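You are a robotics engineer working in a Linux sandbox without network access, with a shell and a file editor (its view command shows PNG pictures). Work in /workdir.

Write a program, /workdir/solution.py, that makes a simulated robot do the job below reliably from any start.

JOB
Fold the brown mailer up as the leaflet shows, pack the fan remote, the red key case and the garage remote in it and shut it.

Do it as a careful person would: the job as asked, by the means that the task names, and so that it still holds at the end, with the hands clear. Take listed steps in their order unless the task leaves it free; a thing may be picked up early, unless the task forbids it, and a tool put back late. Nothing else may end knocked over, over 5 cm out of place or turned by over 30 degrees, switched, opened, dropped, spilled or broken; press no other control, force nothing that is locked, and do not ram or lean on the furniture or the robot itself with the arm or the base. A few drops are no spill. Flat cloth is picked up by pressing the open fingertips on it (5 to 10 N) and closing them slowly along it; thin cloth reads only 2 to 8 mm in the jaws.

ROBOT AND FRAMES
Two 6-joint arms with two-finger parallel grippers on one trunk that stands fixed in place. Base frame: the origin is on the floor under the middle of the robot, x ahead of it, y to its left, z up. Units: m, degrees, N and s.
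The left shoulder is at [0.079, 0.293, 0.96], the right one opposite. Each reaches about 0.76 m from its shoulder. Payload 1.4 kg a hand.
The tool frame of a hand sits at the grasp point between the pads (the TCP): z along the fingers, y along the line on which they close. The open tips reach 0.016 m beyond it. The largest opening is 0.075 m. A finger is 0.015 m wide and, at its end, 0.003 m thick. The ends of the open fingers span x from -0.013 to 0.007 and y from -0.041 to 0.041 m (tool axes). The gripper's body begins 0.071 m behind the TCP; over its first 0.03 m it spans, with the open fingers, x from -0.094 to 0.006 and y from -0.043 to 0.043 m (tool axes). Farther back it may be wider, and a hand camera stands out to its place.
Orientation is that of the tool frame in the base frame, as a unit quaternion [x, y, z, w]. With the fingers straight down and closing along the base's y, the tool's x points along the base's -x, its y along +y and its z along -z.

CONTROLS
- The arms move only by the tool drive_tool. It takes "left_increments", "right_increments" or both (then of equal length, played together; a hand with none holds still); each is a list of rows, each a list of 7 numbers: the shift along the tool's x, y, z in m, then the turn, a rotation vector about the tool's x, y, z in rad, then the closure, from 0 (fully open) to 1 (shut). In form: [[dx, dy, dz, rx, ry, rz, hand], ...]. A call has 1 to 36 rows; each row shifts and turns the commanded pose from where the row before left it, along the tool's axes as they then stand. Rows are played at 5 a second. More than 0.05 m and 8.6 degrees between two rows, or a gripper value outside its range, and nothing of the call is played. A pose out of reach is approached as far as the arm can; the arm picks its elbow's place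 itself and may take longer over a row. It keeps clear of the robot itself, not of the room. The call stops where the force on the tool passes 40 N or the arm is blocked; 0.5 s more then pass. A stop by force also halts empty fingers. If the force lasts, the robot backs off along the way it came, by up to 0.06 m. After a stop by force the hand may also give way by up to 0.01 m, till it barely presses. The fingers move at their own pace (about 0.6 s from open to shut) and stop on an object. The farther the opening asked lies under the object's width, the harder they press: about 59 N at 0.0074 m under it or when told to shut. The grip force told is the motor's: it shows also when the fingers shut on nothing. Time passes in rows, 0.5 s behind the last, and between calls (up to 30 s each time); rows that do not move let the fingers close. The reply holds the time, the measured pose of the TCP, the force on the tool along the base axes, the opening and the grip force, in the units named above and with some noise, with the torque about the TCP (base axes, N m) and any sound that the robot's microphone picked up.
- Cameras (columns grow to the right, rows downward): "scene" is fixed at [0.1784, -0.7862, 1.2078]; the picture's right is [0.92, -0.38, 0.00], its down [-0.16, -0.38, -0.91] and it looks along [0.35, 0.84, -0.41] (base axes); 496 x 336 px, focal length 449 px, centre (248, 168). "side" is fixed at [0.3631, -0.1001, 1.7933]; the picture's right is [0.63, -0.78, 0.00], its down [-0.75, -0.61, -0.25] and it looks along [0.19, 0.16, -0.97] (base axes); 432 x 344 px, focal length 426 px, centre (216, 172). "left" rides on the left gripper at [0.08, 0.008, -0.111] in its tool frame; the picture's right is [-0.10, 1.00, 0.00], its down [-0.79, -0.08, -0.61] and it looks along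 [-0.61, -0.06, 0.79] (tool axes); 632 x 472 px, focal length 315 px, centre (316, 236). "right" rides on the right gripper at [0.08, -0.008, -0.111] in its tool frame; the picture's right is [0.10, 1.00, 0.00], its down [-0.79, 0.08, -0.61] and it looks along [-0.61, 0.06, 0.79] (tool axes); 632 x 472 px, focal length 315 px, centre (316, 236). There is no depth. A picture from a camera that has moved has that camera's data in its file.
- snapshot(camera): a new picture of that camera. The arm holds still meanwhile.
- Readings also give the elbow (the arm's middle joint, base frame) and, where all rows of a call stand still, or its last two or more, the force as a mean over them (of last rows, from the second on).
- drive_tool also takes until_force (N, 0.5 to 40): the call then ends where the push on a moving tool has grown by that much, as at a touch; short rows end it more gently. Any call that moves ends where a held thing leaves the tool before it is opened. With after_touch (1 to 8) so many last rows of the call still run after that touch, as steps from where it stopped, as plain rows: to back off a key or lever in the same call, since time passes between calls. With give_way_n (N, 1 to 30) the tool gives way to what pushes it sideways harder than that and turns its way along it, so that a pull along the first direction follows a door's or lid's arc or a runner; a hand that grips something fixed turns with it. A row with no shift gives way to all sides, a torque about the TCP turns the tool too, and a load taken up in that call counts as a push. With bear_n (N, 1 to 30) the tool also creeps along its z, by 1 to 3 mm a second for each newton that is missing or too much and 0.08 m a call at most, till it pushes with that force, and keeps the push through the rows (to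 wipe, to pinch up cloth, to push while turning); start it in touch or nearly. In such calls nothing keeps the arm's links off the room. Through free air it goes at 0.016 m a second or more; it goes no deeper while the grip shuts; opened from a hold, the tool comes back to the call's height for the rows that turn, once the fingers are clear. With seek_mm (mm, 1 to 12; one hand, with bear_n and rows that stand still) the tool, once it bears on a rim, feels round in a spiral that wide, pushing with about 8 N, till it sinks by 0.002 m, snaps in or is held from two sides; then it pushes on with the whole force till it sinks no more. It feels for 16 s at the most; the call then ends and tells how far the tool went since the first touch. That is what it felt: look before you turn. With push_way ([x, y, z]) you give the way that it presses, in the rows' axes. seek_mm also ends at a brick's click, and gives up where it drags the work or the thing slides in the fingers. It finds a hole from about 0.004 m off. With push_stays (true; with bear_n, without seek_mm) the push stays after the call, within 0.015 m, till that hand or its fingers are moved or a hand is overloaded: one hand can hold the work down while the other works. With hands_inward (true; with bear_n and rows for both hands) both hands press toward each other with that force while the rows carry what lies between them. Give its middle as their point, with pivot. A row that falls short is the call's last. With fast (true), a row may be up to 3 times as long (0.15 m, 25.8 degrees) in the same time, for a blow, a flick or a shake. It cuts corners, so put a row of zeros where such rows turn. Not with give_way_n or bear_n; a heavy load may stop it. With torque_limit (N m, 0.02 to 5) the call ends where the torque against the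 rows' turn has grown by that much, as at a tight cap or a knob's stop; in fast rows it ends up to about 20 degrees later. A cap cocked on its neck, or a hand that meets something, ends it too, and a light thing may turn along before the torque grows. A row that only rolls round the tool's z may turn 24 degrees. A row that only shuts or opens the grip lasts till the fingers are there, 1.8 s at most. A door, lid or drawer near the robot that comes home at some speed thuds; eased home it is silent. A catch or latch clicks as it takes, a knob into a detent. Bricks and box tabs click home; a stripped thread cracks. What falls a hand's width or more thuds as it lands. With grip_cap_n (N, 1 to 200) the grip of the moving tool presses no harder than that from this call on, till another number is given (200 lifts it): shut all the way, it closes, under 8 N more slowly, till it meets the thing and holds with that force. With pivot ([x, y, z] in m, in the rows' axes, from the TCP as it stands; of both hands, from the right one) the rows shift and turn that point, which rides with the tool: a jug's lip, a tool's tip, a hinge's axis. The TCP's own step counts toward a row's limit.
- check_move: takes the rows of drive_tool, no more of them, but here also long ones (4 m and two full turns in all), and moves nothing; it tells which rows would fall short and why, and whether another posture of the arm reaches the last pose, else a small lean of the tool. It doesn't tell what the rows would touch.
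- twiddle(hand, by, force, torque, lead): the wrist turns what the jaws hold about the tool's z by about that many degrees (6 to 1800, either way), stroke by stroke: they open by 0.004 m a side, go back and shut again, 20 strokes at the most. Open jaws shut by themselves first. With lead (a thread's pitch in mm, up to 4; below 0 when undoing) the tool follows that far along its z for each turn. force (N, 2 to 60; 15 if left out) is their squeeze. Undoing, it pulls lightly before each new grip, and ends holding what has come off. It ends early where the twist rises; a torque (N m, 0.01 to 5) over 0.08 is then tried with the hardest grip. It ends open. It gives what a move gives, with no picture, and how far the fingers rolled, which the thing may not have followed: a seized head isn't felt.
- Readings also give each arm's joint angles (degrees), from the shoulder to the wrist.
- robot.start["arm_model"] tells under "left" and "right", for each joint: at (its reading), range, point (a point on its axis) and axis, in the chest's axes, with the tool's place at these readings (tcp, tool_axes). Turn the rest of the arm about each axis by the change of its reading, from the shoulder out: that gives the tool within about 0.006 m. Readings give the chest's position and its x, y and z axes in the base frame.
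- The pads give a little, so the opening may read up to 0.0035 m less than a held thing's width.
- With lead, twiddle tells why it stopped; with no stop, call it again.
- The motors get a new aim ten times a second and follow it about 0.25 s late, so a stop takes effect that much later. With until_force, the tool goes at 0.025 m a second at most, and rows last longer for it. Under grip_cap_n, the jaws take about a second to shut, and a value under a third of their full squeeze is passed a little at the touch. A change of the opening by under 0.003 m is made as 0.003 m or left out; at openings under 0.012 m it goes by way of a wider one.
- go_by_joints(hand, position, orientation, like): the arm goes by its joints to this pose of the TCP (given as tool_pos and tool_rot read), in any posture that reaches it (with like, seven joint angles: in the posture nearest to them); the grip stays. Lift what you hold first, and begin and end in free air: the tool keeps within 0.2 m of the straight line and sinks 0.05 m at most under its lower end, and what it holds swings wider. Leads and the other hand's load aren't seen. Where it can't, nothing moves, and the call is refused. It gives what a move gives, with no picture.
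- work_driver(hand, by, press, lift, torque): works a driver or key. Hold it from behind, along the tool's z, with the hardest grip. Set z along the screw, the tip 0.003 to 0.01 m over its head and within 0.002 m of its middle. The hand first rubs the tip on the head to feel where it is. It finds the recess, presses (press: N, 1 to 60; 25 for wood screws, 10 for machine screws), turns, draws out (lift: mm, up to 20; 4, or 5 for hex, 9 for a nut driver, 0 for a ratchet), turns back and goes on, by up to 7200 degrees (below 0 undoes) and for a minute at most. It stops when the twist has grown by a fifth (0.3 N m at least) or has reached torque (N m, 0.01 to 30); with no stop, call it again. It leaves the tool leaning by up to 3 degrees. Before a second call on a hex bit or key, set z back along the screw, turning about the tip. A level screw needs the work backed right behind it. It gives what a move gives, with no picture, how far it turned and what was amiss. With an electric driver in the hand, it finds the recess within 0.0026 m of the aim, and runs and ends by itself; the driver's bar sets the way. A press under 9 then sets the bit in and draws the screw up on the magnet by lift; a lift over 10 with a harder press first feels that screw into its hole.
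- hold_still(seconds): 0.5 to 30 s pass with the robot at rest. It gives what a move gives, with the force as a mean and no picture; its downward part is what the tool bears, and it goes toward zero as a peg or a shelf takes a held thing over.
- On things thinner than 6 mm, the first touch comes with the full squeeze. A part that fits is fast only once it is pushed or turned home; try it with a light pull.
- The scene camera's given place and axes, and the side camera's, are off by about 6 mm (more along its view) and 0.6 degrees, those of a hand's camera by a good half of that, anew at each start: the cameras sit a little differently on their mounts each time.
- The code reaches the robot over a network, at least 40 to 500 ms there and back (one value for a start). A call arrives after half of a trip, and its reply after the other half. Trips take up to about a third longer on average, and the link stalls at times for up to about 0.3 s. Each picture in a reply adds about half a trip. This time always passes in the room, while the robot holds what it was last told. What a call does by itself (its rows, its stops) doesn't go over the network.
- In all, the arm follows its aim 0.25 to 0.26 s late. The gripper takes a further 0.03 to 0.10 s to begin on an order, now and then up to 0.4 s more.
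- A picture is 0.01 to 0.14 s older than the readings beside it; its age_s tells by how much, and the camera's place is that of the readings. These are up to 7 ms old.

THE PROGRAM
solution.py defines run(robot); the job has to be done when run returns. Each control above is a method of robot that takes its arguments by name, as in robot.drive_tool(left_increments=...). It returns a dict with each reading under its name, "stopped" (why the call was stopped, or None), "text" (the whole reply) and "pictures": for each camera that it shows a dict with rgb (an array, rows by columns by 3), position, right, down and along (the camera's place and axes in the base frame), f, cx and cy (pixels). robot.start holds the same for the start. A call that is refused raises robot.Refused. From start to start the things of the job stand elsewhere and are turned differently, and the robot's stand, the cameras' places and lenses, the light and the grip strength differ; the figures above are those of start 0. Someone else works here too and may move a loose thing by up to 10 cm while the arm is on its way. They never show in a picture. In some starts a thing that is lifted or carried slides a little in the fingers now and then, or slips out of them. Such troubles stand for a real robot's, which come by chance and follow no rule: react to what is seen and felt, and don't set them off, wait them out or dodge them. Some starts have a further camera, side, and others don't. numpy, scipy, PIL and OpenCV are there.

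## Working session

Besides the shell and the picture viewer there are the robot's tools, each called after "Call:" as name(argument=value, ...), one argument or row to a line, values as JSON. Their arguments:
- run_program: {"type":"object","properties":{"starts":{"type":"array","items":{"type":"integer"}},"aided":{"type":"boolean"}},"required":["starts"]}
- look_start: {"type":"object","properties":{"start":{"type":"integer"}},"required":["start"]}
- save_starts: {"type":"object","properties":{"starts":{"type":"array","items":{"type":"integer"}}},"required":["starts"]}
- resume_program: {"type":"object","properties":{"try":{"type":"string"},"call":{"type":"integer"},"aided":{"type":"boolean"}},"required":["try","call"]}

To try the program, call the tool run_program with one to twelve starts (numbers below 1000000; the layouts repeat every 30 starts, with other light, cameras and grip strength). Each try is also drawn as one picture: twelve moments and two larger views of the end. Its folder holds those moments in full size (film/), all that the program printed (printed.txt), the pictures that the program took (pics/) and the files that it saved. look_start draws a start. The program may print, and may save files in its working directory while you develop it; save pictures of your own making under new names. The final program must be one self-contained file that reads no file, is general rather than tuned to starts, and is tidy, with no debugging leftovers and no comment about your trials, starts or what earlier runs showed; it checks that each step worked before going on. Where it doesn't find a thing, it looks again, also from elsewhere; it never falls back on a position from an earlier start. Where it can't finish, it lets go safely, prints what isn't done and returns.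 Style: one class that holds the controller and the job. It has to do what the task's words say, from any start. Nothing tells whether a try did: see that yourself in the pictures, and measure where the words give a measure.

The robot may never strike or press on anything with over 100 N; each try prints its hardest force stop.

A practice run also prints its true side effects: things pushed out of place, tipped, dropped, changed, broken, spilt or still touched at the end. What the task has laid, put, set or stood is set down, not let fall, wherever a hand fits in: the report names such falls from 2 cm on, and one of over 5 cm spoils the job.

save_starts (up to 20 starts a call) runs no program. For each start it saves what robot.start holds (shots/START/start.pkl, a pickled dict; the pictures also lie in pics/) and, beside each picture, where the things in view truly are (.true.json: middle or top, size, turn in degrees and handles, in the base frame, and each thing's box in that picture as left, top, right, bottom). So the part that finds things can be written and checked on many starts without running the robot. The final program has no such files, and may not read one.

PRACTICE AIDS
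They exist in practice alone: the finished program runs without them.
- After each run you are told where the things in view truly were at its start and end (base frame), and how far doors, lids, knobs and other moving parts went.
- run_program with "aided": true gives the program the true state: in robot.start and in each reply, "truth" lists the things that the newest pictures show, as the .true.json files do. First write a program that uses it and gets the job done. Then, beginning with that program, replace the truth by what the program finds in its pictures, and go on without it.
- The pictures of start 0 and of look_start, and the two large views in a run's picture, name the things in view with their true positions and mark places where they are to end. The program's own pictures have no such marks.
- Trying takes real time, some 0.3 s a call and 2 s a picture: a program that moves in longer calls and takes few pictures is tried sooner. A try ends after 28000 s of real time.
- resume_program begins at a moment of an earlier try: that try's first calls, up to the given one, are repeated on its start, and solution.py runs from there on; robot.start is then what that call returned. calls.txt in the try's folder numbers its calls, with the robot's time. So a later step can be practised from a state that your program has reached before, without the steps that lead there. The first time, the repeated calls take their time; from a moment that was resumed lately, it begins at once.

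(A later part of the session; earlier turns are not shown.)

```bash
cd /workdir && cat -n see.py
```

```text
     1	from core import *
     2	
     3	# A picture with its camera's pose; `tint` holds log red/green and blue/green over the table's, and log brightness.
     4	View = namedtuple('View', 'pose f centre tint joints')
     5	# Flat panels of one thickness: a millimetre map of which lies where, and points along their rims.
     6	Shape = namedtuple('Shape', 'thickness labels panel points normals')
     7	# The rim points that a camera sees: where, the picture's direction across them, and whether a panel lies beyond.
     8	Contour = namedtuple('Contour', 'panel points across backed')
     9	
    10	
    11	def label_at(labels, points):
    12	    cells = np.clip(points[..., :2] + 300.5, 0, 599).astype(int)
    13	    return labels[cells[..., 0], cells[..., 1]]
    14	
    15	
    16	def shape(outlines, thickness, spacing):
    17	    labels, rim = np.full((600, 600), -1, np.int8), []
    18	    for index, outline in enumerate(outlines):
    19	        corners = np.array(outline, float)
    20	        cv2.fillPoly(labels, [np.rint(corners[:, ::-1] + 300).astype(np.int32)], index)
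    21	        sense = np.sign(cv2.contourArea(corners.astype(np.float32), True))
    22	        for a, b in zip(corners, np.roll(corners, -1, 0)):
    23	            length = np.linalg.norm(b - a)
    24	            count = int(length / spacing + 0.4)
    25	            rim += [(index, *(a + (b - a) * (i + 0.5) / count), thickness / 2, *(sense * (b - a)[::-1] * (1, -1) / length), 0)
    26	                    for i in range(count)]
    27	    rim = np.array(rim)
    28	    rim = rim[label_at(labels, rim[:, 1:4] + 1.5 * rim[:, 4:]) <= rim[:, 0]]
    29	    return Shape(thickness, labels, rim[:, 0].astype(int), rim[:, 1:4], rim[:, 4:])
    30	
    31	
    32	def slab(length, width, corner=6.0):
    33	    """The shape of a thing to be packed, a little under its size, since its edges are rounded."""
    34	    x, y = length / 2 - 1, width / 2 - 1
    35	    quarter = [(x, y - corner), (x - corner, y)]
    36	    half = quarter + [(-a, b) for a, b in quarter[::-1]]
    37	    return shape([half + [(a, -b) for a, b in half[::-1]]], 14.0, 5.0)
    38	
    39	
    40	BLANK = shape([panel[3] for panel in PANELS.values()], CARD, 8.0)
    41	SAGGING = ('front', 'back', ('outer', LEFT), ('outer', RIGHT))
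    42	THINGS = {'fan remote': (88, 40), 'red key case': (82, 42), 'garage remote': (72, 40)}
    43	CELL = 5
    44	GRID = np.dstack([*np.meshgrid(np.arange(100, 900, CELL), np.arange(-600, 600, CELL), indexing='ij'),
    45	                  np.full((160, 240), TABLE)])
    46	FLOOR = np.dstack([*np.meshgrid(np.arange(-38, 44), np.arange(-72, 73), indexing='ij'), np.full((82, 145), 18)])
    47	# Grids on which the mailer is searched for: radius, turns, step.
    48	NEARBY, ANYWHERE = (120, range(-36, 37, 6), 12), (280, range(0, 360, 8), 16)
    49	SHAPES = {'mailer': BLANK, **{name: slab(*size) for name, size in THINGS.items()}}
    50	
    51	
    52	def ramp(values, low, high):
    53	    return np.clip((values - low) / (high - low), 0, 1)
    54	
    55	
    56	def colours(view, name):
    57	    """For each pixel: how much it looks like this thing, how much like what the thing lies on, and its brightness."""
    58	    red, blue, light = np.moveaxis(view.tint, 2, 0)
    59	    warmth, purple = ramp(2.53 * red - 1.62 * blue, 0.2, 0.8), 0.54 * red + 0.84 * blue
    60	    foreign, dark = ramp(purple, 0.04, 0.12), ramp(light, -0.7, -1.2)
    61	    if name == 'mailer':
    62	        own, ground = warmth * ramp(red, 0.8, 0.6) * ramp(purple, 0.2, 0.1), (1 - warmth) * (1 - foreign) * (1 - dark)
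    63	    elif name == 'red key case':
    64	        own, ground = ramp(purple, 0.08, 0.22) * ramp(red, 0.2, 0.35), ramp(purple, 0.16, 0.06) * (1 - dark)
    65	    else:
    66	        if name == 'fan remote':
    67	            foreign = ramp(purple + 0.15 * np.maximum(light, 0), 0.04, 0.11)
    68	            own = foreign * ramp(light, -0.6, -0.2)
    69	        else:
    70	            own = np.maximum(dark, foreign * ramp(light, 0.1, -0.2))
    71	        own, ground = own * ramp(red, 0.4, 0.25), (1 - foreign) * (1 - dark)
    72	    return np.dstack([own, ground, light]).astype(np.float32)
    73	
    74	
    75	def project(view, points):
    76	    return view.centre + view.f * points[..., :2] / np.maximum(points[..., 2:], 1)
    77	
    78	
    79	def pixels(image, places):
    80	    return cv2.remap(image, places.astype(np.float32), None, cv2.INTER_LINEAR)
    81	
    82	
    83	def contents(view, box):
    84	    """The square millimetres of the mailer's floor on which something lies."""
    85	    red, blue, light = np.moveaxis(pixels(view.tint, project(view, apply(inverse(view.pose) @ box, FLOOR))), 2, 0)
    86	    card = (2.53 * red - 1.62 * blue > 0.8) & (red < 0.75) & (light > -2.1)
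    87	    return cv2.blur(card.astype(np.float32), (9, 9)) < 0.45
    88	
    89	
    90	def placed(poses, panel, points):
    91	    return np.einsum('nij,nj->ni', poses[panel, :3, :3], points) + poses[panel, :3, 3]
    92	
    93	
    94	def nearest_panel(body, poses, rays):
    95	    """Which panel each of a camera's rays meets first, or -1."""
    96	    eyes = -np.einsum('pji,pj->pi', poses[:, :3, :3], poses[:, :3, 3])
    97	    ways = rays @ poses[:, :3, :3]
    98	    depth = (body.thickness / 2 - eyes[:, 2:]) / (ways[..., 2] + 1e-9)
    99	    hit = (label_at(body.labels, eyes[:, None] + depth[..., None] * ways) == np.arange(len(poses))[:, None]) & (depth > 0)
   100	    return np.where(hit.any(0), np.where(hit, depth, np.inf).argmin(0), -1)
   101	
   102	
   103	def contour(body, poses):
   104	    """The rim of a body whose panels have these poses in a camera's frame."""
   105	    points, axes = placed(poses, body.panel, body.points), poses[body.panel, :3, :3]
   106	    outward = np.einsum('nij,nj->ni', axes, body.normals)
   107	    across = np.cross(points, np.cross(axes[:, :, 2], outward))
   108	    across *= np.sign(np.sum(across * outward, 1))[:, None] / (np.linalg.norm(across, axis=1)[:, None] + 1e-9)
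   109	    inside, outside = np.split(nearest_panel(body, poses, np.r_[points - 2 * across, points + 2 * across]), 2)
   110	    seen = (inside == body.panel) & (outside != body.panel) & (points[:, 2] > 60)
   111	    bent = np.sum(axes[:, :, 2] * poses[outside, :3, 2], 1) < 0.97
   112	    lift = np.sum((points - poses[outside, :3, 3]) * poses[outside, :3, 2], 1) - body.thickness / 2
   113	    seen &= (outside < 0) | bent | (np.abs(lift) > 6)
   114	    rim = body.points + np.outer(np.sign(np.sum(across * axes[:, :, 2], 1)), (0, 0, body.thickness / 2))
   115	    across = across[seen, :2]
   116	    return Contour(body.panel[seen], rim[seen], across / np.linalg.norm(across, axis=1)[:, None], outside[seen] >= 0)
   117	
   118	
   119	def evidence(image, rim, places, reach):
   120	    """How much the picture looks like the rim at these places, judged `reach` pixels to either side of them."""
   121	    step = reach[:, None] * rim.across
   122	    (own, ground, light), (beyond, ground_beyond, light_beyond) = (
   123	        np.moveaxis(pixels(image, places + sign * step), 2, 0) for sign in (-1, 1))
   124	    shade = beyond * np.tanh(np.abs(light - light_beyond) / 0.25)
   125	    edge = np.where(rim.backed, 0.9 * shade - 0.2 * beyond - 0.5 * ground_beyond,
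   126	                    0.5 + 0.5 * ground_beyond + 0.6 * shade - beyond)
   127	    return own * edge - ground
   128	
   129	
   130	def score(body, views, images, poses, reach, shifts=np.zeros((1, 3))):
   131	    """The evidence for a body with these panel poses, for each of the shifts; `reach` in millimetres."""
   132	    total = np.zeros(len(shifts))
   133	    for view, image in zip(views, images):
   134	        local = inverse(view.pose) @ poses
   135	        rim = contour(body, local)
   136	        if len(rim.panel):
   137	            points = placed(local, rim.panel, rim.points)
   138	            places = project(view, points + (shifts @ view.pose[:3, :3])[:, None])
   139	            total += evidence(image, rim, places, np.maximum(1.3, reach * view.f / points[:, 2])).sum(1)
   140	    return total
   141	
   142	
   143	def on_map(cells, points):
   144	    index = np.clip(np.rint((points - GRID[0, 0])[..., :2] / CELL).astype(int), 0, np.array(cells.shape) - 1)
   145	    return cells[index[..., 0], index[..., 1]]
   146	
   147	
   148	def search(body, views, images, poses, centre, radius, turns, step, allowed=None):
   149	    """The best of the body's places on a grid, as a move in the table's plane; `turns` are about `centre`."""
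   150	    line = step * np.arange(-(radius // step), radius // step + 1)
   151	    shifts = np.array([(x, y, 0) for x in line for y in line])
   152	    if allowed is not None:
   153	        shifts = shifts[on_map(allowed, centre + shifts) | ~shifts.any(1)]
   154	    moves = [frame(position=centre) @ frame(rz(angle)) @ frame(position=-centre) for angle in turns]
   155	    scores = np.array([score(body, views, images, move @ poses, 0.8 * step, shifts) for move in moves])
   156	    best = np.unravel_index(scores.argmax(), scores.shape)
   157	    return frame(position=shifts[best[1]]) @ moves[best[0]], scores[best]
   158	
   159	
   160	def fit(body, views, images, model, spread, reaches, start=None):
   161	    """Draw a body's rims onto the pictures' edges.
   162	
   163	    `model` gives, for deviations of the given spread, the panels' poses in each camera's frame.
   164	    Returns the deviations, their covariance, and how much of the rim was found less what speaks against it.
   165	    """
   166	    x = np.zeros(len(spread)) if start is None else start
   167	    for reach in reaches:
   168	        poses, nudged = model(x), [model(x + 0.01 * unit) for unit in np.eye(len(x))]
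   169	        normal, gradient, found = np.diag(1 / np.square(spread)), -x / np.square(spread), 0.0
   170	        for index, (view, image) in enumerate(zip(views, images)):
   171	            rim = contour(body, poses[index])
   172	            if not len(rim.panel):
   173	                continue
   174	            points = placed(poses[index], rim.panel, rim.points)
   175	            places, scale = project(view, points), view.f / points[:, 2]
   176	            offsets = np.linspace(-1, 1, 21)[:, None] * np.maximum(3, reach * scale)
   177	            strength = evidence(image, rim, places + offsets[..., None] * rim.across, np.maximum(1.3, 0.2 * reach * scale))
   178	            weights = np.maximum(strength - 0.15, 0) ** 2 * np.hanning(23)[1:-1, None]
   179	            miss = (weights * offsets).sum(0) / (weights.sum(0) + 1e-9) / scale
   180	            trust = np.sqrt(weights.max(0)) / (1 + (3 * miss / reach) ** 2) / 4
   181	            slopes = np.array([np.sum((project(view, placed(other[index], rim.panel, rim.points)) - places) * rim.across, 1)
   182	                               for other in nudged]) / (0.01 * scale)
   183	            normal, gradient = normal + (slopes * trust) @ slopes.T, gradient + (slopes * trust) @ miss
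   184	            found += max(0, strength[8:13].max(0).sum())
   185	        x = x + np.linalg.solve(normal, gradient)
   186	    return x, np.linalg.inv(normal), found
   187	
   188	
   189	def nudge(x):
   190	    """A move by three lengths and a rotation vector in degrees."""
   191	    return frame(spin(np.radians(x[3:6])), x[:3])
   192	
   193	
   194	def slide(x):
   195	    """A move in the table's plane: x, y and a turn."""
   196	    return frame(rz(x[2]), (x[0], x[1], 0))
   197	
   198	
   199	def heading_of(pose):
   200	    return np.degrees(np.arctan2(pose[1, 0], pose[0, 0]))
   201	
   202	
   203	def camera_pose(picture):
   204	    axes = np.c_[picture['right'], picture['down'], picture['along']]
   205	    return frame(Rotation.from_matrix(axes).as_matrix(), 1000 * np.array(picture['position']))
   206	
   207	
   208	def panel_poses(box, angles):
   209	    return box @ np.array(list(folded(angles).values()))
   210	
   211	
   212	def offset_between(a, b):
   213	    """How far b lies from a on the table, and by what angle it is turned."""
   214	    return np.linalg.norm(b[:2, 3] - a[:2, 3]), heading_of(inverse(a) @ b)
   215	
   216	
   217	class Eyes(Core):
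   218	    def __init__(self, robot):
   219	        super().__init__(robot)
   220	        cameras = robot.start['pictures']
   221	        self.fixed = [camera for camera in cameras if camera not in HAND.values()]
   222	        self.holder = {side: inverse(self.read_pose(side)) @ camera_pose(cameras[HAND[side]]) for side in SIDES}
   223	        self.lens = {camera: np.eye(4) for camera in cameras}
   224	        self.casts = {}
   225	        self.things = {}
   226	        self.locked = set()
   227	
   228	    # ---- seeing ---------------------------------------------------------------------------------
   229	
   230	    def balance(self, camera, rgb):
   231	        """A picture's tint, balanced on the table and the card as this camera has shown them so far."""
   232	        logs = np.log(cv2.GaussianBlur(rgb.astype(np.float32), (0, 0), 0.7) + 8)
   233	        tint = np.dstack([logs[..., 0] - logs[..., 1], logs[..., 2] - logs[..., 1], logs.mean(2)])
   234	        lit = tint[tint[..., 2] > np.log(80)][::3]
   235	        counts = cv2.GaussianBlur(np.histogram2d(*lit[:, :2].T, bins=120, range=[(-0.6, 0.6)] * 2)[0], (0, 0), 2)
   236	        self.casts[camera] = self.casts.get(camera, 0) + np.sqrt(counts[:-28, 18:] * counts[28:, :-18])
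   237	        cast = np.array(np.unravel_index(self.casts[camera].argmax(), self.casts[camera].shape)) / 100 - (0.595, 0.415)
   238	        table = lit[np.linalg.norm(lit[:, :2] - cast, axis=1) < 0.05, 2]
   239	        return (tint - (*cast, np.median(table) if len(table) > 200 else np.log(170))).astype(np.float32)
   240	
   241	    def view(self, camera, picture=None):
   242	        picture = picture or self.robot.snapshot(camera=camera)['pictures'][camera]
   243	        pose, joints = camera_pose(picture), None
   244	        for side in SIDES:
   245	            if camera == HAND[side]:
   246	                joints = self.solve(side, pose @ inverse(self.holder[side]), self.read_joints(side))[0]
   247	                pose = self.true_pose(side, joints) @ self.holder[side]
   248	        return View(pose @ self.lens[camera], picture['f'], np.array([picture['cx'], picture['cy']]) - 0.5,
   249	                    self.balance(camera, picture['rgb']), joints)
   250	
   251	    def views_of(self, point):
   252	        """New pictures from the fixed cameras and from each hand that looks toward the point."""
   253	        seen = {side: apply(inverse(self.true_pose(side) @ self.holder[side]), point) for side in SIDES}
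   254	        hands = [HAND[side] for side, (x, y, z) in seen.items() if 120 < z < 600 and abs(x) < z and abs(y) < 0.75 * z]
   255	        return [self.view(camera) for camera in self.fixed + hands]
   256	
   257	    def find(self, name, views, pose, radius):
   258	        """Where a flat-lying thing is within `radius` of `pose`, and how much of its rim shows there."""
   259	        body, images = SHAPES[name], [colours(view, name) for view in views]
   260	        if name == 'mailer':
   261	            panels, rounds = panel_poses(np.eye(4), {}), [(radius, range(0, 360, 10), 20), (21, range(-6, 7, 2), 7)]
   262	        else:
   263	            panels, rounds = np.eye(4)[None], [(radius, range(0, 180, 20), 9, self.open_table), (12, range(-15, 16, 5), 4)]
   264	        for grid in rounds:
   265	            pose = search(body, views, images, pose @ panels, pose[:3, 3], *grid)[0] @ pose
   266	        x, _, found = fit(body, views, images, lambda x: [inverse(view.pose) @ pose @ slide(x) @ panels for view in views],
   267	                          [20, 20, 10], (12, 8, 6))
   268	        return pose @ slide(x), found
   269	
   270	    def follow(self, views, images, box, expected):
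   271	        """How well a mailer near this pose and these crease angles can explain the pictures; its pose; its angles."""
   272	        prior = {**self.angles, **expected}
   273	        spread = {name: 25.0 if expected.get(name, 90) != 90 else 6.0 if name in SAGGING else 3.0
   274	                  for name in prior if name not in self.locked}
   275	        angles = dict(prior)
   276	        for reach, step, width in ((5, 6, 3.0), (3, 3, 1.5)):
   277	            box = search(BLANK, views, images, panel_poses(box, angles), box[:3, 3], 3 * reach, (-step / 2, 0, step / 2), reach)[0] @ box
   278	            for name, sigma in spread.items():
   279	                count = width * sigma // step
   280	                angles[name] = max(np.clip(angles[name] + step * np.arange(-count, count + 1), -3, 135), key=lambda angle: score(
   281	                    BLANK, views, images, panel_poses(box, {**angles, name: angle}), reach) - ((angle - prior[name]) / sigma) ** 2)
   282	
   283	        def state(x):
   284	            return box @ slide(x), {**prior, **{name: prior[name] + change for name, change in zip(spread, x[3:])}}
   285	
   286	        def model(x):
   287	            poses = panel_poses(*state(x))
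   288	            return [inverse(view.pose) @ poses for view in views]
   289	
   290	        x = fit(BLANK, views, images, model, [10, 10, 4, *spread.values()], (8, 6, 5),
   291	                np.r_[0, 0, 0, [angles[name] - prior[name] for name in spread]])[0]
   292	        return score(BLANK, views, images, panel_poses(*state(x)), 3)[0], *state(x)
   293	
   294	    def look(self, *guesses, sweep=NEARBY):
   295	        """Bring the mailer's pose and angles up to date; each guess names creases that may have changed much."""
   296	        views, guesses = self.views_of(self.box[:3, 3] + 40 * UP), guesses or [{}]
   297	        images = [colours(view, 'mailer') for view in views]
   298	        best = max((self.follow(views, images, self.box, guess) for guess in guesses), key=lambda result: result[0])
   299	        for guess in guesses:
   300	            moved = search(BLANK, views, images, panel_poses(self.box, {**self.angles, **guess}), self.box[:3, 3], *sweep)[0] @ self.box
   301	            distance, angle = offset_between(best[1], moved)
   302	            if distance > 15 or abs(angle) > 7:
   303	                other = self.follow(views, images, moved, guess)
   304	                best = other if other[0] > best[0] + 0.2 * abs(best[0]) + 10 else best
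   305	        distance, angle = offset_between(self.box, best[1])
   306	        if distance > 8 or abs(angle) > 3:
   307	            best = max((self.follow(views, images, best[1], guess) for guess in guesses), key=lambda result: result[0])
   308	        _, self.box, self.angles = best
   309	        return best[0]
   310	
   311	    def confirm(self):
   312	        """Make sure that the mailer is still where the hands are heading."""
   313	        box, angles = self.box, self.angles
   314	        self.look()
   315	        distance, angle = offset_between(box, self.box)
   316	        self.angles = angles
   317	        if distance > 7 or abs(angle) > 3:
   318	            raise RuntimeError('the mailer was moved')
   319	        self.box = box
```

```bash
cd /workdir && cat -n prep.py
```

```text
     1	from see import *
     2	
     3	WORKPLACE = frame(position=(390, 0, TABLE))
     4	# Where the left hand goes to look, in the workplace's frame: x, y, z, heading, tilt, lean. The right hand mirrors it.
     5	OVERVIEW = (-131, 122, 186, -26, 37, 0)
     6	VIEWPOINTS = [OVERVIEW, (-70, 230, 170, -45, 10, 0), (-110, 160, 190, -30, 45, 35), (-110, 110, 130, 30, 25, -35),
     7	              (-110, 230, 75, 30, -15, -35), (30, 160, 75, -30, -15, 0), (-40, 180, 75, -115, -15, 35),
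     8	              (110, 110, 75, -115, 25, 0), (-40, 160, 75, -90, 45, -35), (-40, 230, 75, -90, 45, 35),
     9	              (110, 230, 75, -60, 45, 35)]
    10	LOOKOUTS = [(-50, 250, 190, 0, 0, 0), (20, 170, 190, 35, 0, 0), (-20, 380, 170, -30, 10, 0)]
    11	# How far an arm may be off: its joints' zeros, its camera's place and axes, its foot's place and lean.
    12	ARM_SPREAD = np.array([2.3] * 6 + [3.0] * 3 + [0.35] * 3 + [15.0] * 3 + [1.0] * 2)
    13	PACKING_TILTS = (30, 22, 37)
    14	ALL_TILTS = (30, 20, 40, 10, 48, 0, -10)
    15	SLANTS = ((0, 0), (0, 10), (0, -10), (12, 10), (-12, -10), (12, -10), (-12, 10))
    16	
    17	
    18	def footprint(pose, outlines):
    19	    """The cells of the table's grid that these outlines cover."""
    20	    cells = np.zeros(GRID.shape[:2], np.uint8)
    21	    for outline in outlines:
    22	        corners = apply(pose, np.c_[outline, np.zeros(len(outline))])
    23	        cv2.fillPoly(cells, [np.rint((corners - GRID[0, 0])[:, 1::-1] / CELL).astype(np.int32)], 1)
    24	    return cells > 0
    25	
    26	
    27	def oblong(x0, x1, y0, y1):
    28	    return [(x0, y0), (x1, y0), (x1, y1), (x0, y1)]
    29	
    30	
    31	def clearance(cells):
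    32	    return CELL * cv2.distanceTransform(cells.astype(np.uint8), cv2.DIST_L2, 5)
    33	
    34	
    35	def large_patches(cells):
    36	    cells = cv2.morphologyEx(cells.astype(np.uint8), cv2.MORPH_OPEN, np.ones((4, 4)))
    37	    _, parts, sizes, _ = cv2.connectedComponentsWithStats(cells)
    38	    return (cells > 0) & (sizes[parts, cv2.CC_STAT_AREA] > 600)
    39	
    40	
    41	class Prep(Eyes):
    42	    # ---- getting to know the arms and the table -------------------------------------------------
    43	
    44	    def go_to_look(self, x, y, z, heading, tilt, lean):
    45	        with suppress(RuntimeError):
    46	            self.travel({side: aim_in(WORKPLACE, (x, side * y, z), rz(side * heading) @ rx(side * lean) @ facing(0, tilt), OPEN, point=TIP)
    47	                         for side in SIDES})
    48	
    49	    def sight(self, view, radius):
    50	        """Where a camera truly is, from how it sees the flat blank, and the covariance of that; None if it does not."""
    51	        images, flat = [colours(view, 'mailer')], panel_poses(self.box, {})
    52	        start = inverse(search(BLANK, [view], images, flat, self.box[:3, 3], radius, range(-8, 9, 2), 9)[0]) @ view.pose
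    53	        spread = [10, 10, 15, 1, 1, 1] if view.joints is None else [30, 30, 30, 5, 5, 5]
    54	        x, covariance, found = fit(BLANK, [view], images, lambda x: [inverse(start @ nudge(x)) @ flat], spread,
    55	                                   (28, 20, 14, 9, 6, 5, 5))
    56	        self.tell(f'sight {found:.0f} {x}')
    57	        return (start @ nudge(x), covariance) if found > 45 else None
    58	
    59	    def fit_arm(self, side, sightings):
    60	        """Set an arm's errors so that they explain where its camera was."""
    61	        foot = frame(position=self.chain[side]['points'][0])
    62	        noise = np.diag([1.2] * 3 + [0.25] * 3) ** 2
    63	        weights = [np.linalg.inv(np.linalg.cholesky(2 * covariance + noise)) for _, _, covariance in sightings]
    64	
    65	        def misses(x):
    66	            errors = x * ARM_SPREAD
    67	            self.offset[side], self.lens[HAND[side]] = np.radians(errors[:6]), nudge(errors[6:12])
    68	            self.mount[side] = foot @ nudge(np.r_[errors[12:], 0]) @ inverse(foot)
    69	            gaps = [inverse(pose) @ self.true_pose(side, joints) @ self.holder[side] @ self.lens[HAND[side]]
    70	                    for joints, pose, _ in sightings]
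    71	            return np.concatenate([x] + [weight @ np.r_[gap[:3, 3], np.degrees(rotvec(gap[:3, :3]))]
    72	                                         for weight, gap in zip(weights, gaps)])
    73	
    74	        result = misses(least_squares(misses, np.zeros(len(ARM_SPREAD)), loss='soft_l1', f_scale=2.0).x)
    75	        self.aim[side] = self.aim[side]._replace(pose=self.true_pose(side, self.joints[side]))
    76	        return np.sqrt(np.mean(result[len(ARM_SPREAD):] ** 2))
    77	
    78	    def calibrate(self):
    79	        """Find the blank, then correct all cameras and both arms on it. Returns the pictures, or None if it failed."""
    80	        self.go_to_look(*VIEWPOINTS[0])
    81	        views = [self.view(camera) for camera in self.fixed]
    82	        self.box = self.find('mailer', views[-1:], frame(position=(430, 0, TABLE)), 280)[0]
    83	        for camera, view in zip(self.fixed, views):
    84	            sighting = self.sight(view, 45)
    85	            if sighting is None:
    86	                return None
    87	            self.lens[camera] = self.lens[camera] @ inverse(view.pose) @ sighting[0]
    88	        sightings, misfit, views = {side: [] for side in SIDES}, {}, []
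    89	        for index, viewpoint in enumerate(VIEWPOINTS):
    90	            if index:
    91	                self.go_to_look(*viewpoint)
    92	            for side in SIDES:
    93	                view = self.view(HAND[side])
    94	                sighting = self.sight(view, 54 if len(sightings[side]) < 3 else 27)
    95	                if sighting is not None:
    96	                    views.append(view._replace(pose=sighting[0]))
    97	                    sightings[side].append((view.joints, *sighting))
    98	                    misfit[side] = self.fit_arm(side, sightings[side])
    99	        self.tell(f'misfit {misfit}')
   100	        return views if all(len(sightings[side]) >= 7 and misfit[side] < 1.6 for side in SIDES) else None
   101	
   102	    def survey(self):
   103	        """Calibrate, map the table and find the things."""
   104	        for camera, picture in self.robot.start['pictures'].items():
   105	            self.balance(camera, picture['rgb'])
   106	        for _ in range(3):
   107	            earlier = self.calibrate()
   108	            self.go_to_look(*LOOKOUTS[0])
   109	            views = [self.view(camera) for camera in self.lens]
   110	            if earlier and offset_between(self.box, self.find('mailer', views, self.box, 120)[0])[0] < 3:
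   111	                break
   112	        else:
   113	            raise RuntimeError('the mailer could not be made out')
   114	        earlier += [self.view(camera, self.robot.start['pictures'][camera]) for camera in self.fixed]
   115	        tints = [pixels(colours(view, 'mailer'), project(view, apply(inverse(view.pose), GRID))) for view in views + earlier]
   116	        votes = np.sum([(tint[..., 1] > 0.6) & (tint[..., 2] > -0.5) for tint in tints], 0)
   117	        self.bare = large_patches(votes >= 3)
   118	        corners = cv2.convexHull(cv2.findNonZero(self.bare.astype(np.uint8)))
   119	        self.table = cv2.fillConvexPoly(np.zeros(votes.shape, np.uint8), corners, 1) > 0
   120	        bulky = clearance(self.table & ~large_patches(votes > 0) & ~self.covered(self.box, [])) >= 35
   121	        self.open_table = (clearance(self.table) > 10) & (clearance(~bulky) > 45)
   122	        for name in THINGS:
   123	            self.seek(name, views + earlier[-len(self.fixed):])
   124	        self.bare |= self.table & (clearance(~self.covered(self.box, THINGS)) < 16)
   125	        self.open_table &= self.bare | large_patches(votes > 0)
   126	
   127	    def seek(self, name, views=()):
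   128	        """Search the whole table for a thing, from one lookout after another."""
   129	        views = list(views)
   130	        for index, lookout in enumerate(LOOKOUTS):
   131	            if index or not views:
   132	                self.go_to_look(*lookout)
   133	                views += [self.view(camera) for camera in self.lens]
   134	            pose, found = self.find(name, views, frame(position=(480, 0, TABLE)), 500)
   135	            self.tell(f'seek {name} {pose[:2, 3]} {found:.0f}')
   136	            if found > (13 * len(views), 9.5 * len(views), 25)[index]:
   137	                self.things[name] = pose
   138	                return
   139	        raise RuntimeError(f'the {name} was not found')
   140	
   141	    def review(self, *guesses):
   142	        """Look at the mailer with all cameras and, if it is not near its last place, search for it from the lookouts."""
   143	        box, angles = self.box, self.angles
   144	        for lookout in (OVERVIEW, *LOOKOUTS):
   145	            self.go_to_look(*lookout)
   146	            if self.look(*guesses, sweep=NEARBY if lookout == OVERVIEW else ANYWHERE) > 120:
   147	                return
   148	            self.box, self.angles = box, angles
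   149	        raise RuntimeError('the mailer was lost from sight')
   150	
   151	    def covered(self, box, names):
   152	        """The cells under the mailer, were it at `box`, and under these things."""
   153	        cells = np.zeros(GRID.shape[:2], bool)
   154	        for pose, (_, _, _, outline) in zip(panel_poses(box, self.angles), PANELS.values()):
   155	            cells |= footprint(pose, [outline])
   156	        for name in names:
   157	            length, width = THINGS[name]
   158	            cells |= footprint(self.things[name], [oblong(-length / 2, length / 2, -width / 2, width / 2)])
   159	        return cells
   160	
   161	    # ---- moving the things ----------------------------------------------------------------------
   162	
   163	    def mailer_rim(self):
   164	        return placed(panel_poses(self.box, self.angles), BLANK.panel, BLANK.points)
   165	
   166	    def grips(self, name, tilts, slants=((0, 0),)):
   167	        """The ways to take a thing that are within reach, the plainest first: (hand, thing's pose, hand's axes on it)."""
   168	        pose, obstacle = self.things[name], self.mailer_rim()
   169	        near = LEFT if pose[1, 3] > self.box[1, 3] else RIGHT
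   170	        for skew, lean in slants:
   171	            for side in (near, -near):
   172	                ends = sorted((pose, pose @ frame(rz(180))), key=lambda end: abs(heading_of(end) + 25 * side))
   173	                for end in ends:
   174	                    for tilt in tilts:
   175	                        hand = rz(skew) @ rx(lean) @ facing(0, tilt)
   176	                        if self.within_reach(side, self.way_to(end, hand), obstacle):
   177	                            yield side, end, hand
   178	
   179	    @staticmethod
   180	    def way_to(pose, hand, width=68.0):
   181	        """The aims by which a hand comes to a thing at this pose."""
   182	        grip = aim_in(pose, (0, 0, 5 + 14 * abs(hand[2, 1])), hand, width)
   183	        return [raised(backed(grip, 30), 35), backed(grip, 30), grip]
   184	
   185	    def locate(self, name):
   186	        """Look for a thing where it was last, and then everywhere."""
   187	        last = frame(self.things[name][:3, :3], (*self.things[name][:2, 3], TABLE))
   188	        pose, found = self.find(name, self.views_of(last[:3, 3]), last, 120)
   189	        if found < 22:
   190	            return self.seek(name)
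   191	        self.things[name] = pose
   192	        self.tell(f'locate {name} {pose[:2, 3]} {found:.0f}', name)
   193	
   194	    def pick(self, name, side, pose, hand):
   195	        """Go to a thing, look whether it still lies there, and lift it a little."""
   196	        way = self.way_to(pose, hand)
   197	        self.travel({side: [raised(way[0], 45), way[0]]}, grip_cap_n=200)
   198	        self.things[name], found = self.find(name, [self.view(HAND[side])], pose, 27)
   199	        distance, angle = offset_between(pose, self.things[name])
   200	        angle = (angle + 90) % 180 - 90
   201	        self.tell(f'hover {name} {found:.0f} {distance:.1f} {angle:.1f}', name)
   202	        if found < 11 or distance > 20 or abs(angle) > 14:
   203	            raise RuntimeError(f'the {name} is not where it was')
   204	        way = self.way_to(frame(pose[:3, :3] @ rz(angle), self.things[name][:3, 3]), hand)
   205	        self.move({side: way[1:]}, step=12)
   206	        self.settle(side)
   207	        self.grip([side], 25, THINGS[name][1] - 6, THINGS[name][1] + 6, f'the {name}')
   208	        self.taken_from[side] = self.aim[side]
   209	        self.carry(side, [raised(self.aim[side], 26)], 12)
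   210	
   211	    def carry(self, side, aims, step=25.0):
   212	        """Move what a hand holds, as long as it holds it."""
   213	        for aim in aims:
   214	            self.move({side: aim}, step)
   215	            if self.read_width(side) < 30:
   216	                self.taken_from.pop(side)
   217	                raise RuntimeError('a thing slipped out of the fingers')
   218	
   219	    def set_down(self, side, aim):
   220	        """Lower what the hand holds to the aim, let go and back off."""
   221	        self.carry(side, [raised(aim, 18)], 12)
   222	        self.settle(side)
   223	        opened = aim._replace(width=self.read_width(side) + 5.5)
   224	        self.move({side: [aim, aim._replace(force=-3 * UP)]}, step=5)
   225	        self.move({side: [opened] * 3})
   226	        self.taken_from.pop(side)
   227	        self.move({side: [backed(opened, 25), raised(backed(opened, 40), 70)]}, step=10)
   228	
   229	    def spots(self, name, side, blocked):
   230	        """Free places for a thing that suit this hand, the handiest first."""
   231	        foot = self.chain[side]['points'][0]
   232	        others = self.covered(self.box, set(self.things) - {name})
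   233	        room = clearance((clearance(self.bare) > 8) & ~blocked & (clearance(~others) > 15))
   234	        places = GRID[::2, ::2][room[::2, ::2] > 28]
   235	        reach, way = (np.linalg.norm((places - point)[:, :2], axis=1) for point in (foot, self.things[name][:3, 3]))
   236	        near_edge = np.maximum(0, 75 - on_map(clearance(self.table), places))
   237	        outlying = np.maximum(0, np.abs(places[:, 1]) - 330)
   238	        costs = np.abs(reach - 420) + 0.4 * way + 3 * near_edge + 1.5 * outlying
   239	        for place in places[np.argsort(costs)]:
   240	            outward = np.degrees(np.arctan2(*(place - foot)[1::-1]))
   241	            for swing in (0, 30, -30):
   242	                pose = frame(rz(outward + swing), place)
   243	                if on_map(room, apply(pose, [(-26, 0, 0), (26, 0, 0)])).min() > 28:
   244	                    yield pose
   245	                    break
   246	
   247	    def put_aside(self, name):
   248	        """Move a thing to a free place, if possible one from which it can be packed."""
   249	        blocked = self.room_needed() < 14
   250	        for side, pose, hand in islice(self.grips(name, ALL_TILTS, SLANTS), 6):
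   251	            spots = [spot for spot in islice(self.spots(name, side, blocked), 0, 240, 6) if self.within_reach(side, self.way_to(spot, hand))]
   252	            if spots:
   253	                break
   254	        else:
   255	            return self.draw_near(name)
   256	        spot = next((spot for spot in spots if self.within_reach(side, self.way_to(spot, facing(0, PACKING_TILTS[0])))), spots[0])
   257	        self.tell(f'aside {name} {HAND[side]} {pose[:2, 3]} {heading_of(pose):.0f} -> {spot[:2, 3]} {heading_of(spot):.0f}')
   258	        self.pick(name, side, pose, hand)
   259	        aim = self.way_to(spot, hand, 0)[2]
   260	        self.carry(side, [raised(aim, 26)])
   261	        self.set_down(side, aim)
   262	        self.things[name] = spot
   263	
   264	    def fingertips(self, side, point, force=(0, 0, 0)):
   265	        """The aim that puts a hand's shut fingertips on a point, coming from its shoulder."""
   266	        reach = point - self.chain[side]['points'][0]
   267	        tilt = np.interp(np.linalg.norm(reach[:2]), [200, 300, 400, 620, 700], [-10, 15, 15, 42, 52])
   268	        return aim_in(np.eye(4), point, facing(np.degrees(np.arctan2(reach[1], reach[0])), tilt), 0, force)
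   269	
   270	    def hover_over(self, strokes):
   271	        self.travel({side: [raised(self.fingertips(side, points[0]), height) for height in (90, 20)]
   272	                     for side, points in strokes.items()}, grip_cap_n=200)
   273	
   274	    def slide_along(self, strokes):
   275	        """Press each hand's fingertips on its first point and slide what lies there through the other points."""
   276	        paths = {}
   277	        for side, points in strokes.items():
   278	            pushes = [(points[0], 0 * UP), (points[0], -7 * UP)]
   279	            for a, b in zip(points, points[1:]):
   280	                force = 4.5 * (b - a) / max(4, np.linalg.norm(b - a)) - 7 * UP
   281	                pushes += [(a + 0.1 * (b - a), force), (b, force)]
   282	            pushes += [pushes[-1], (points[-1], 0 * UP), (points[-1] + 50 * UP, 0 * UP)]
   283	            paths[side] = [self.fingertips(side, *push) for push in pushes]
   284	        self.move(paths, step=9)
   285	
   286	    def draw_near(self, name):
   287	        """Slide a thing that no grip reaches over free table toward where its nearer arm works best."""
   288	        pose = self.things[name]
   289	        side, place = LEFT if pose[1, 3] > 0 else RIGHT, pose[:3, 3]
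   290	        room = clearance(self.bare & ~self.covered(self.box, set(self.things) - {name}))
   291	
   292	        def merit(way):
   293	            reach = np.linalg.norm((place + way - self.chain[side]['points'][0])[:2])
   294	            return np.minimum(on_map(room, place + np.outer((0.4, 0.7, 1), way)), 50).sum() - abs(reach - 420)
   295	
   296	        way = max((rz(angle) @ (80, 0, 0) for angle in range(0, 360, 15)), key=merit)
   297	        start = apply(pose, (14 * np.sign(way @ pose[:3, 0]), 0, 14))
   298	        self.hover_over({side: [start]})
   299	        self.slide_along({side: [start, start + way]})
   300	        self.things[name] = frame(position=way) @ pose
   301	
   302	    def park(self):
   303	        """Bring both hands up and out of the way."""
   304	        with suppress(RuntimeError):
   305	            self.travel({side: [raised(self.aim[side], max(0, 130 - self.where(side)[2])),
   306	                                aim_in(WORKPLACE, (-60, side * 230, 170), facing(-45 * side, 10), OPEN)] for side in SIDES}, grip_cap_n=200)
   307	
   308	    def retreat(self):
   309	        """After a mishap: put back what a hand carries, let go of the card and back off."""
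   310	        for side in SIDES:
   311	            self.take_over(side)
   312	            with suppress(RuntimeError):
   313	                if side in self.taken_from:
   314	                    here, back = self.aim[side]._replace(width=0), self.taken_from[side]
   315	                    height = max(26, here.pose[2, 3] - back.pose[2, 3], 85 * (np.abs(self.where(side)[:2]).max() < 130))
   316	                    self.carry(side, [raised(here, back.pose[2, 3] + height - here.pose[2, 3]), raised(back, height)])
   317	                    self.set_down(side, back)
   318	            with suppress(RuntimeError):
   319	                opened = self.aim[side]._replace(width=min(OPEN, self.read_width(side) + 16))
   320	                self.move({side: [opened] * 3 + [backed(opened, 35 * (self.where(side)[2] < 100))]}, step=12)
   321	
   322	    # ---- bringing the blank to where the hands can fold it --------------------------------------
   323	
   324	    def choose_site(self):
   325	        """Square in front of the robot: the floor on the table, the lid clear of what stands behind it.
   326	
   327	        The front wall's edge lies well on the table or well beyond it, so that a finger can get at it.
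   328	        """
   329	        strip, x = np.abs(GRID[0, :, 1] + 15) < 70, GRID[:, 0, 0]
   330	        edge = x[self.table[:, strip].all(1).argmax()]
   331	        far = x[((self.bare[:, strip].mean(1) < 0.7) & (x > 600)).argmax()]
   332	        best = min(range(386, 428, 2), key=lambda middle: abs(middle - 406) + 9 * max(0, edge + 53 - middle)
   333	                   + 3 * max(0, middle + 288 - far) + 2 * max(0, 24 - abs(middle - 120 - edge)))
   334	        self.tell(f'edge {edge} far {far} best {best}')
   335	        return frame(position=(best, -15, TABLE))
   336	
   337	    def room_needed(self):
   338	        """Each cell's distance from where the mailer will pass on the way to its site and the fingers will work."""
   339	        angle = heading_of(self.box)
   340	        way = [frame(rz(angle), position) for position in np.linspace(self.box[:3, 3], self.site[:3, 3], 12)]
   341	        way += [self.site @ frame(rz(turned)) for turned in np.linspace(angle, 0, 25)]
   342	        fingers = [oblong(-55, 35, -280, 280), oblong(70, 175, -230, 0), oblong(-175, 0, -140, 0)]
   343	        if ('outer', LEFT) in self.locked:
   344	            fingers = [oblong(-120, 110, -150, 150)]
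   345	        return clearance(~np.any([footprint(self.site, fingers)] + [self.covered(box, []) for box in way], 0))
   346	
   347	    def in_the_way(self):
   348	        room = self.room_needed()
   349	        return [name for name, (length, width) in THINGS.items() if name not in self.packed
   350	                and room[footprint(self.things[name], [oblong(-length / 2, length / 2, -width / 2, width / 2)])].min(initial=99) < 9]
   351	
   352	    def drag(self):
   353	        """Press two fingertips on the blank, slide it to its site and turn it as far as one stroke goes."""
   354	        turned = np.clip(-1.2 * heading_of(self.box), -50, 50)
   355	        middle = apply(self.box, (25, 0, 0))
   356	        stops = [self.box, frame(self.box[:3, :3], self.site[:3, 3])]
   357	        stops += [stops[1] @ frame(rz(angle)) for angle in np.linspace(0, turned, 2 + int(abs(turned) / 10))[1:]]
   358	        strokes = {}
   359	        for side in SIDES:
   360	            spot = apply(inverse(self.box), middle + rz(-turned / 2) @ (0, side * 125, 2))
   361	            if self.angles['back'] > 8:
   362	                spot = np.array([10, side * 135, 2])
   363	            strokes[side] = [apply(stop, spot) for stop in stops]
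   364	        self.hover_over(strokes)
   365	        self.confirm()
   366	        self.slide_along(strokes)
   367	        self.box = stops[1] @ frame(rz(0.6 * turned))
```

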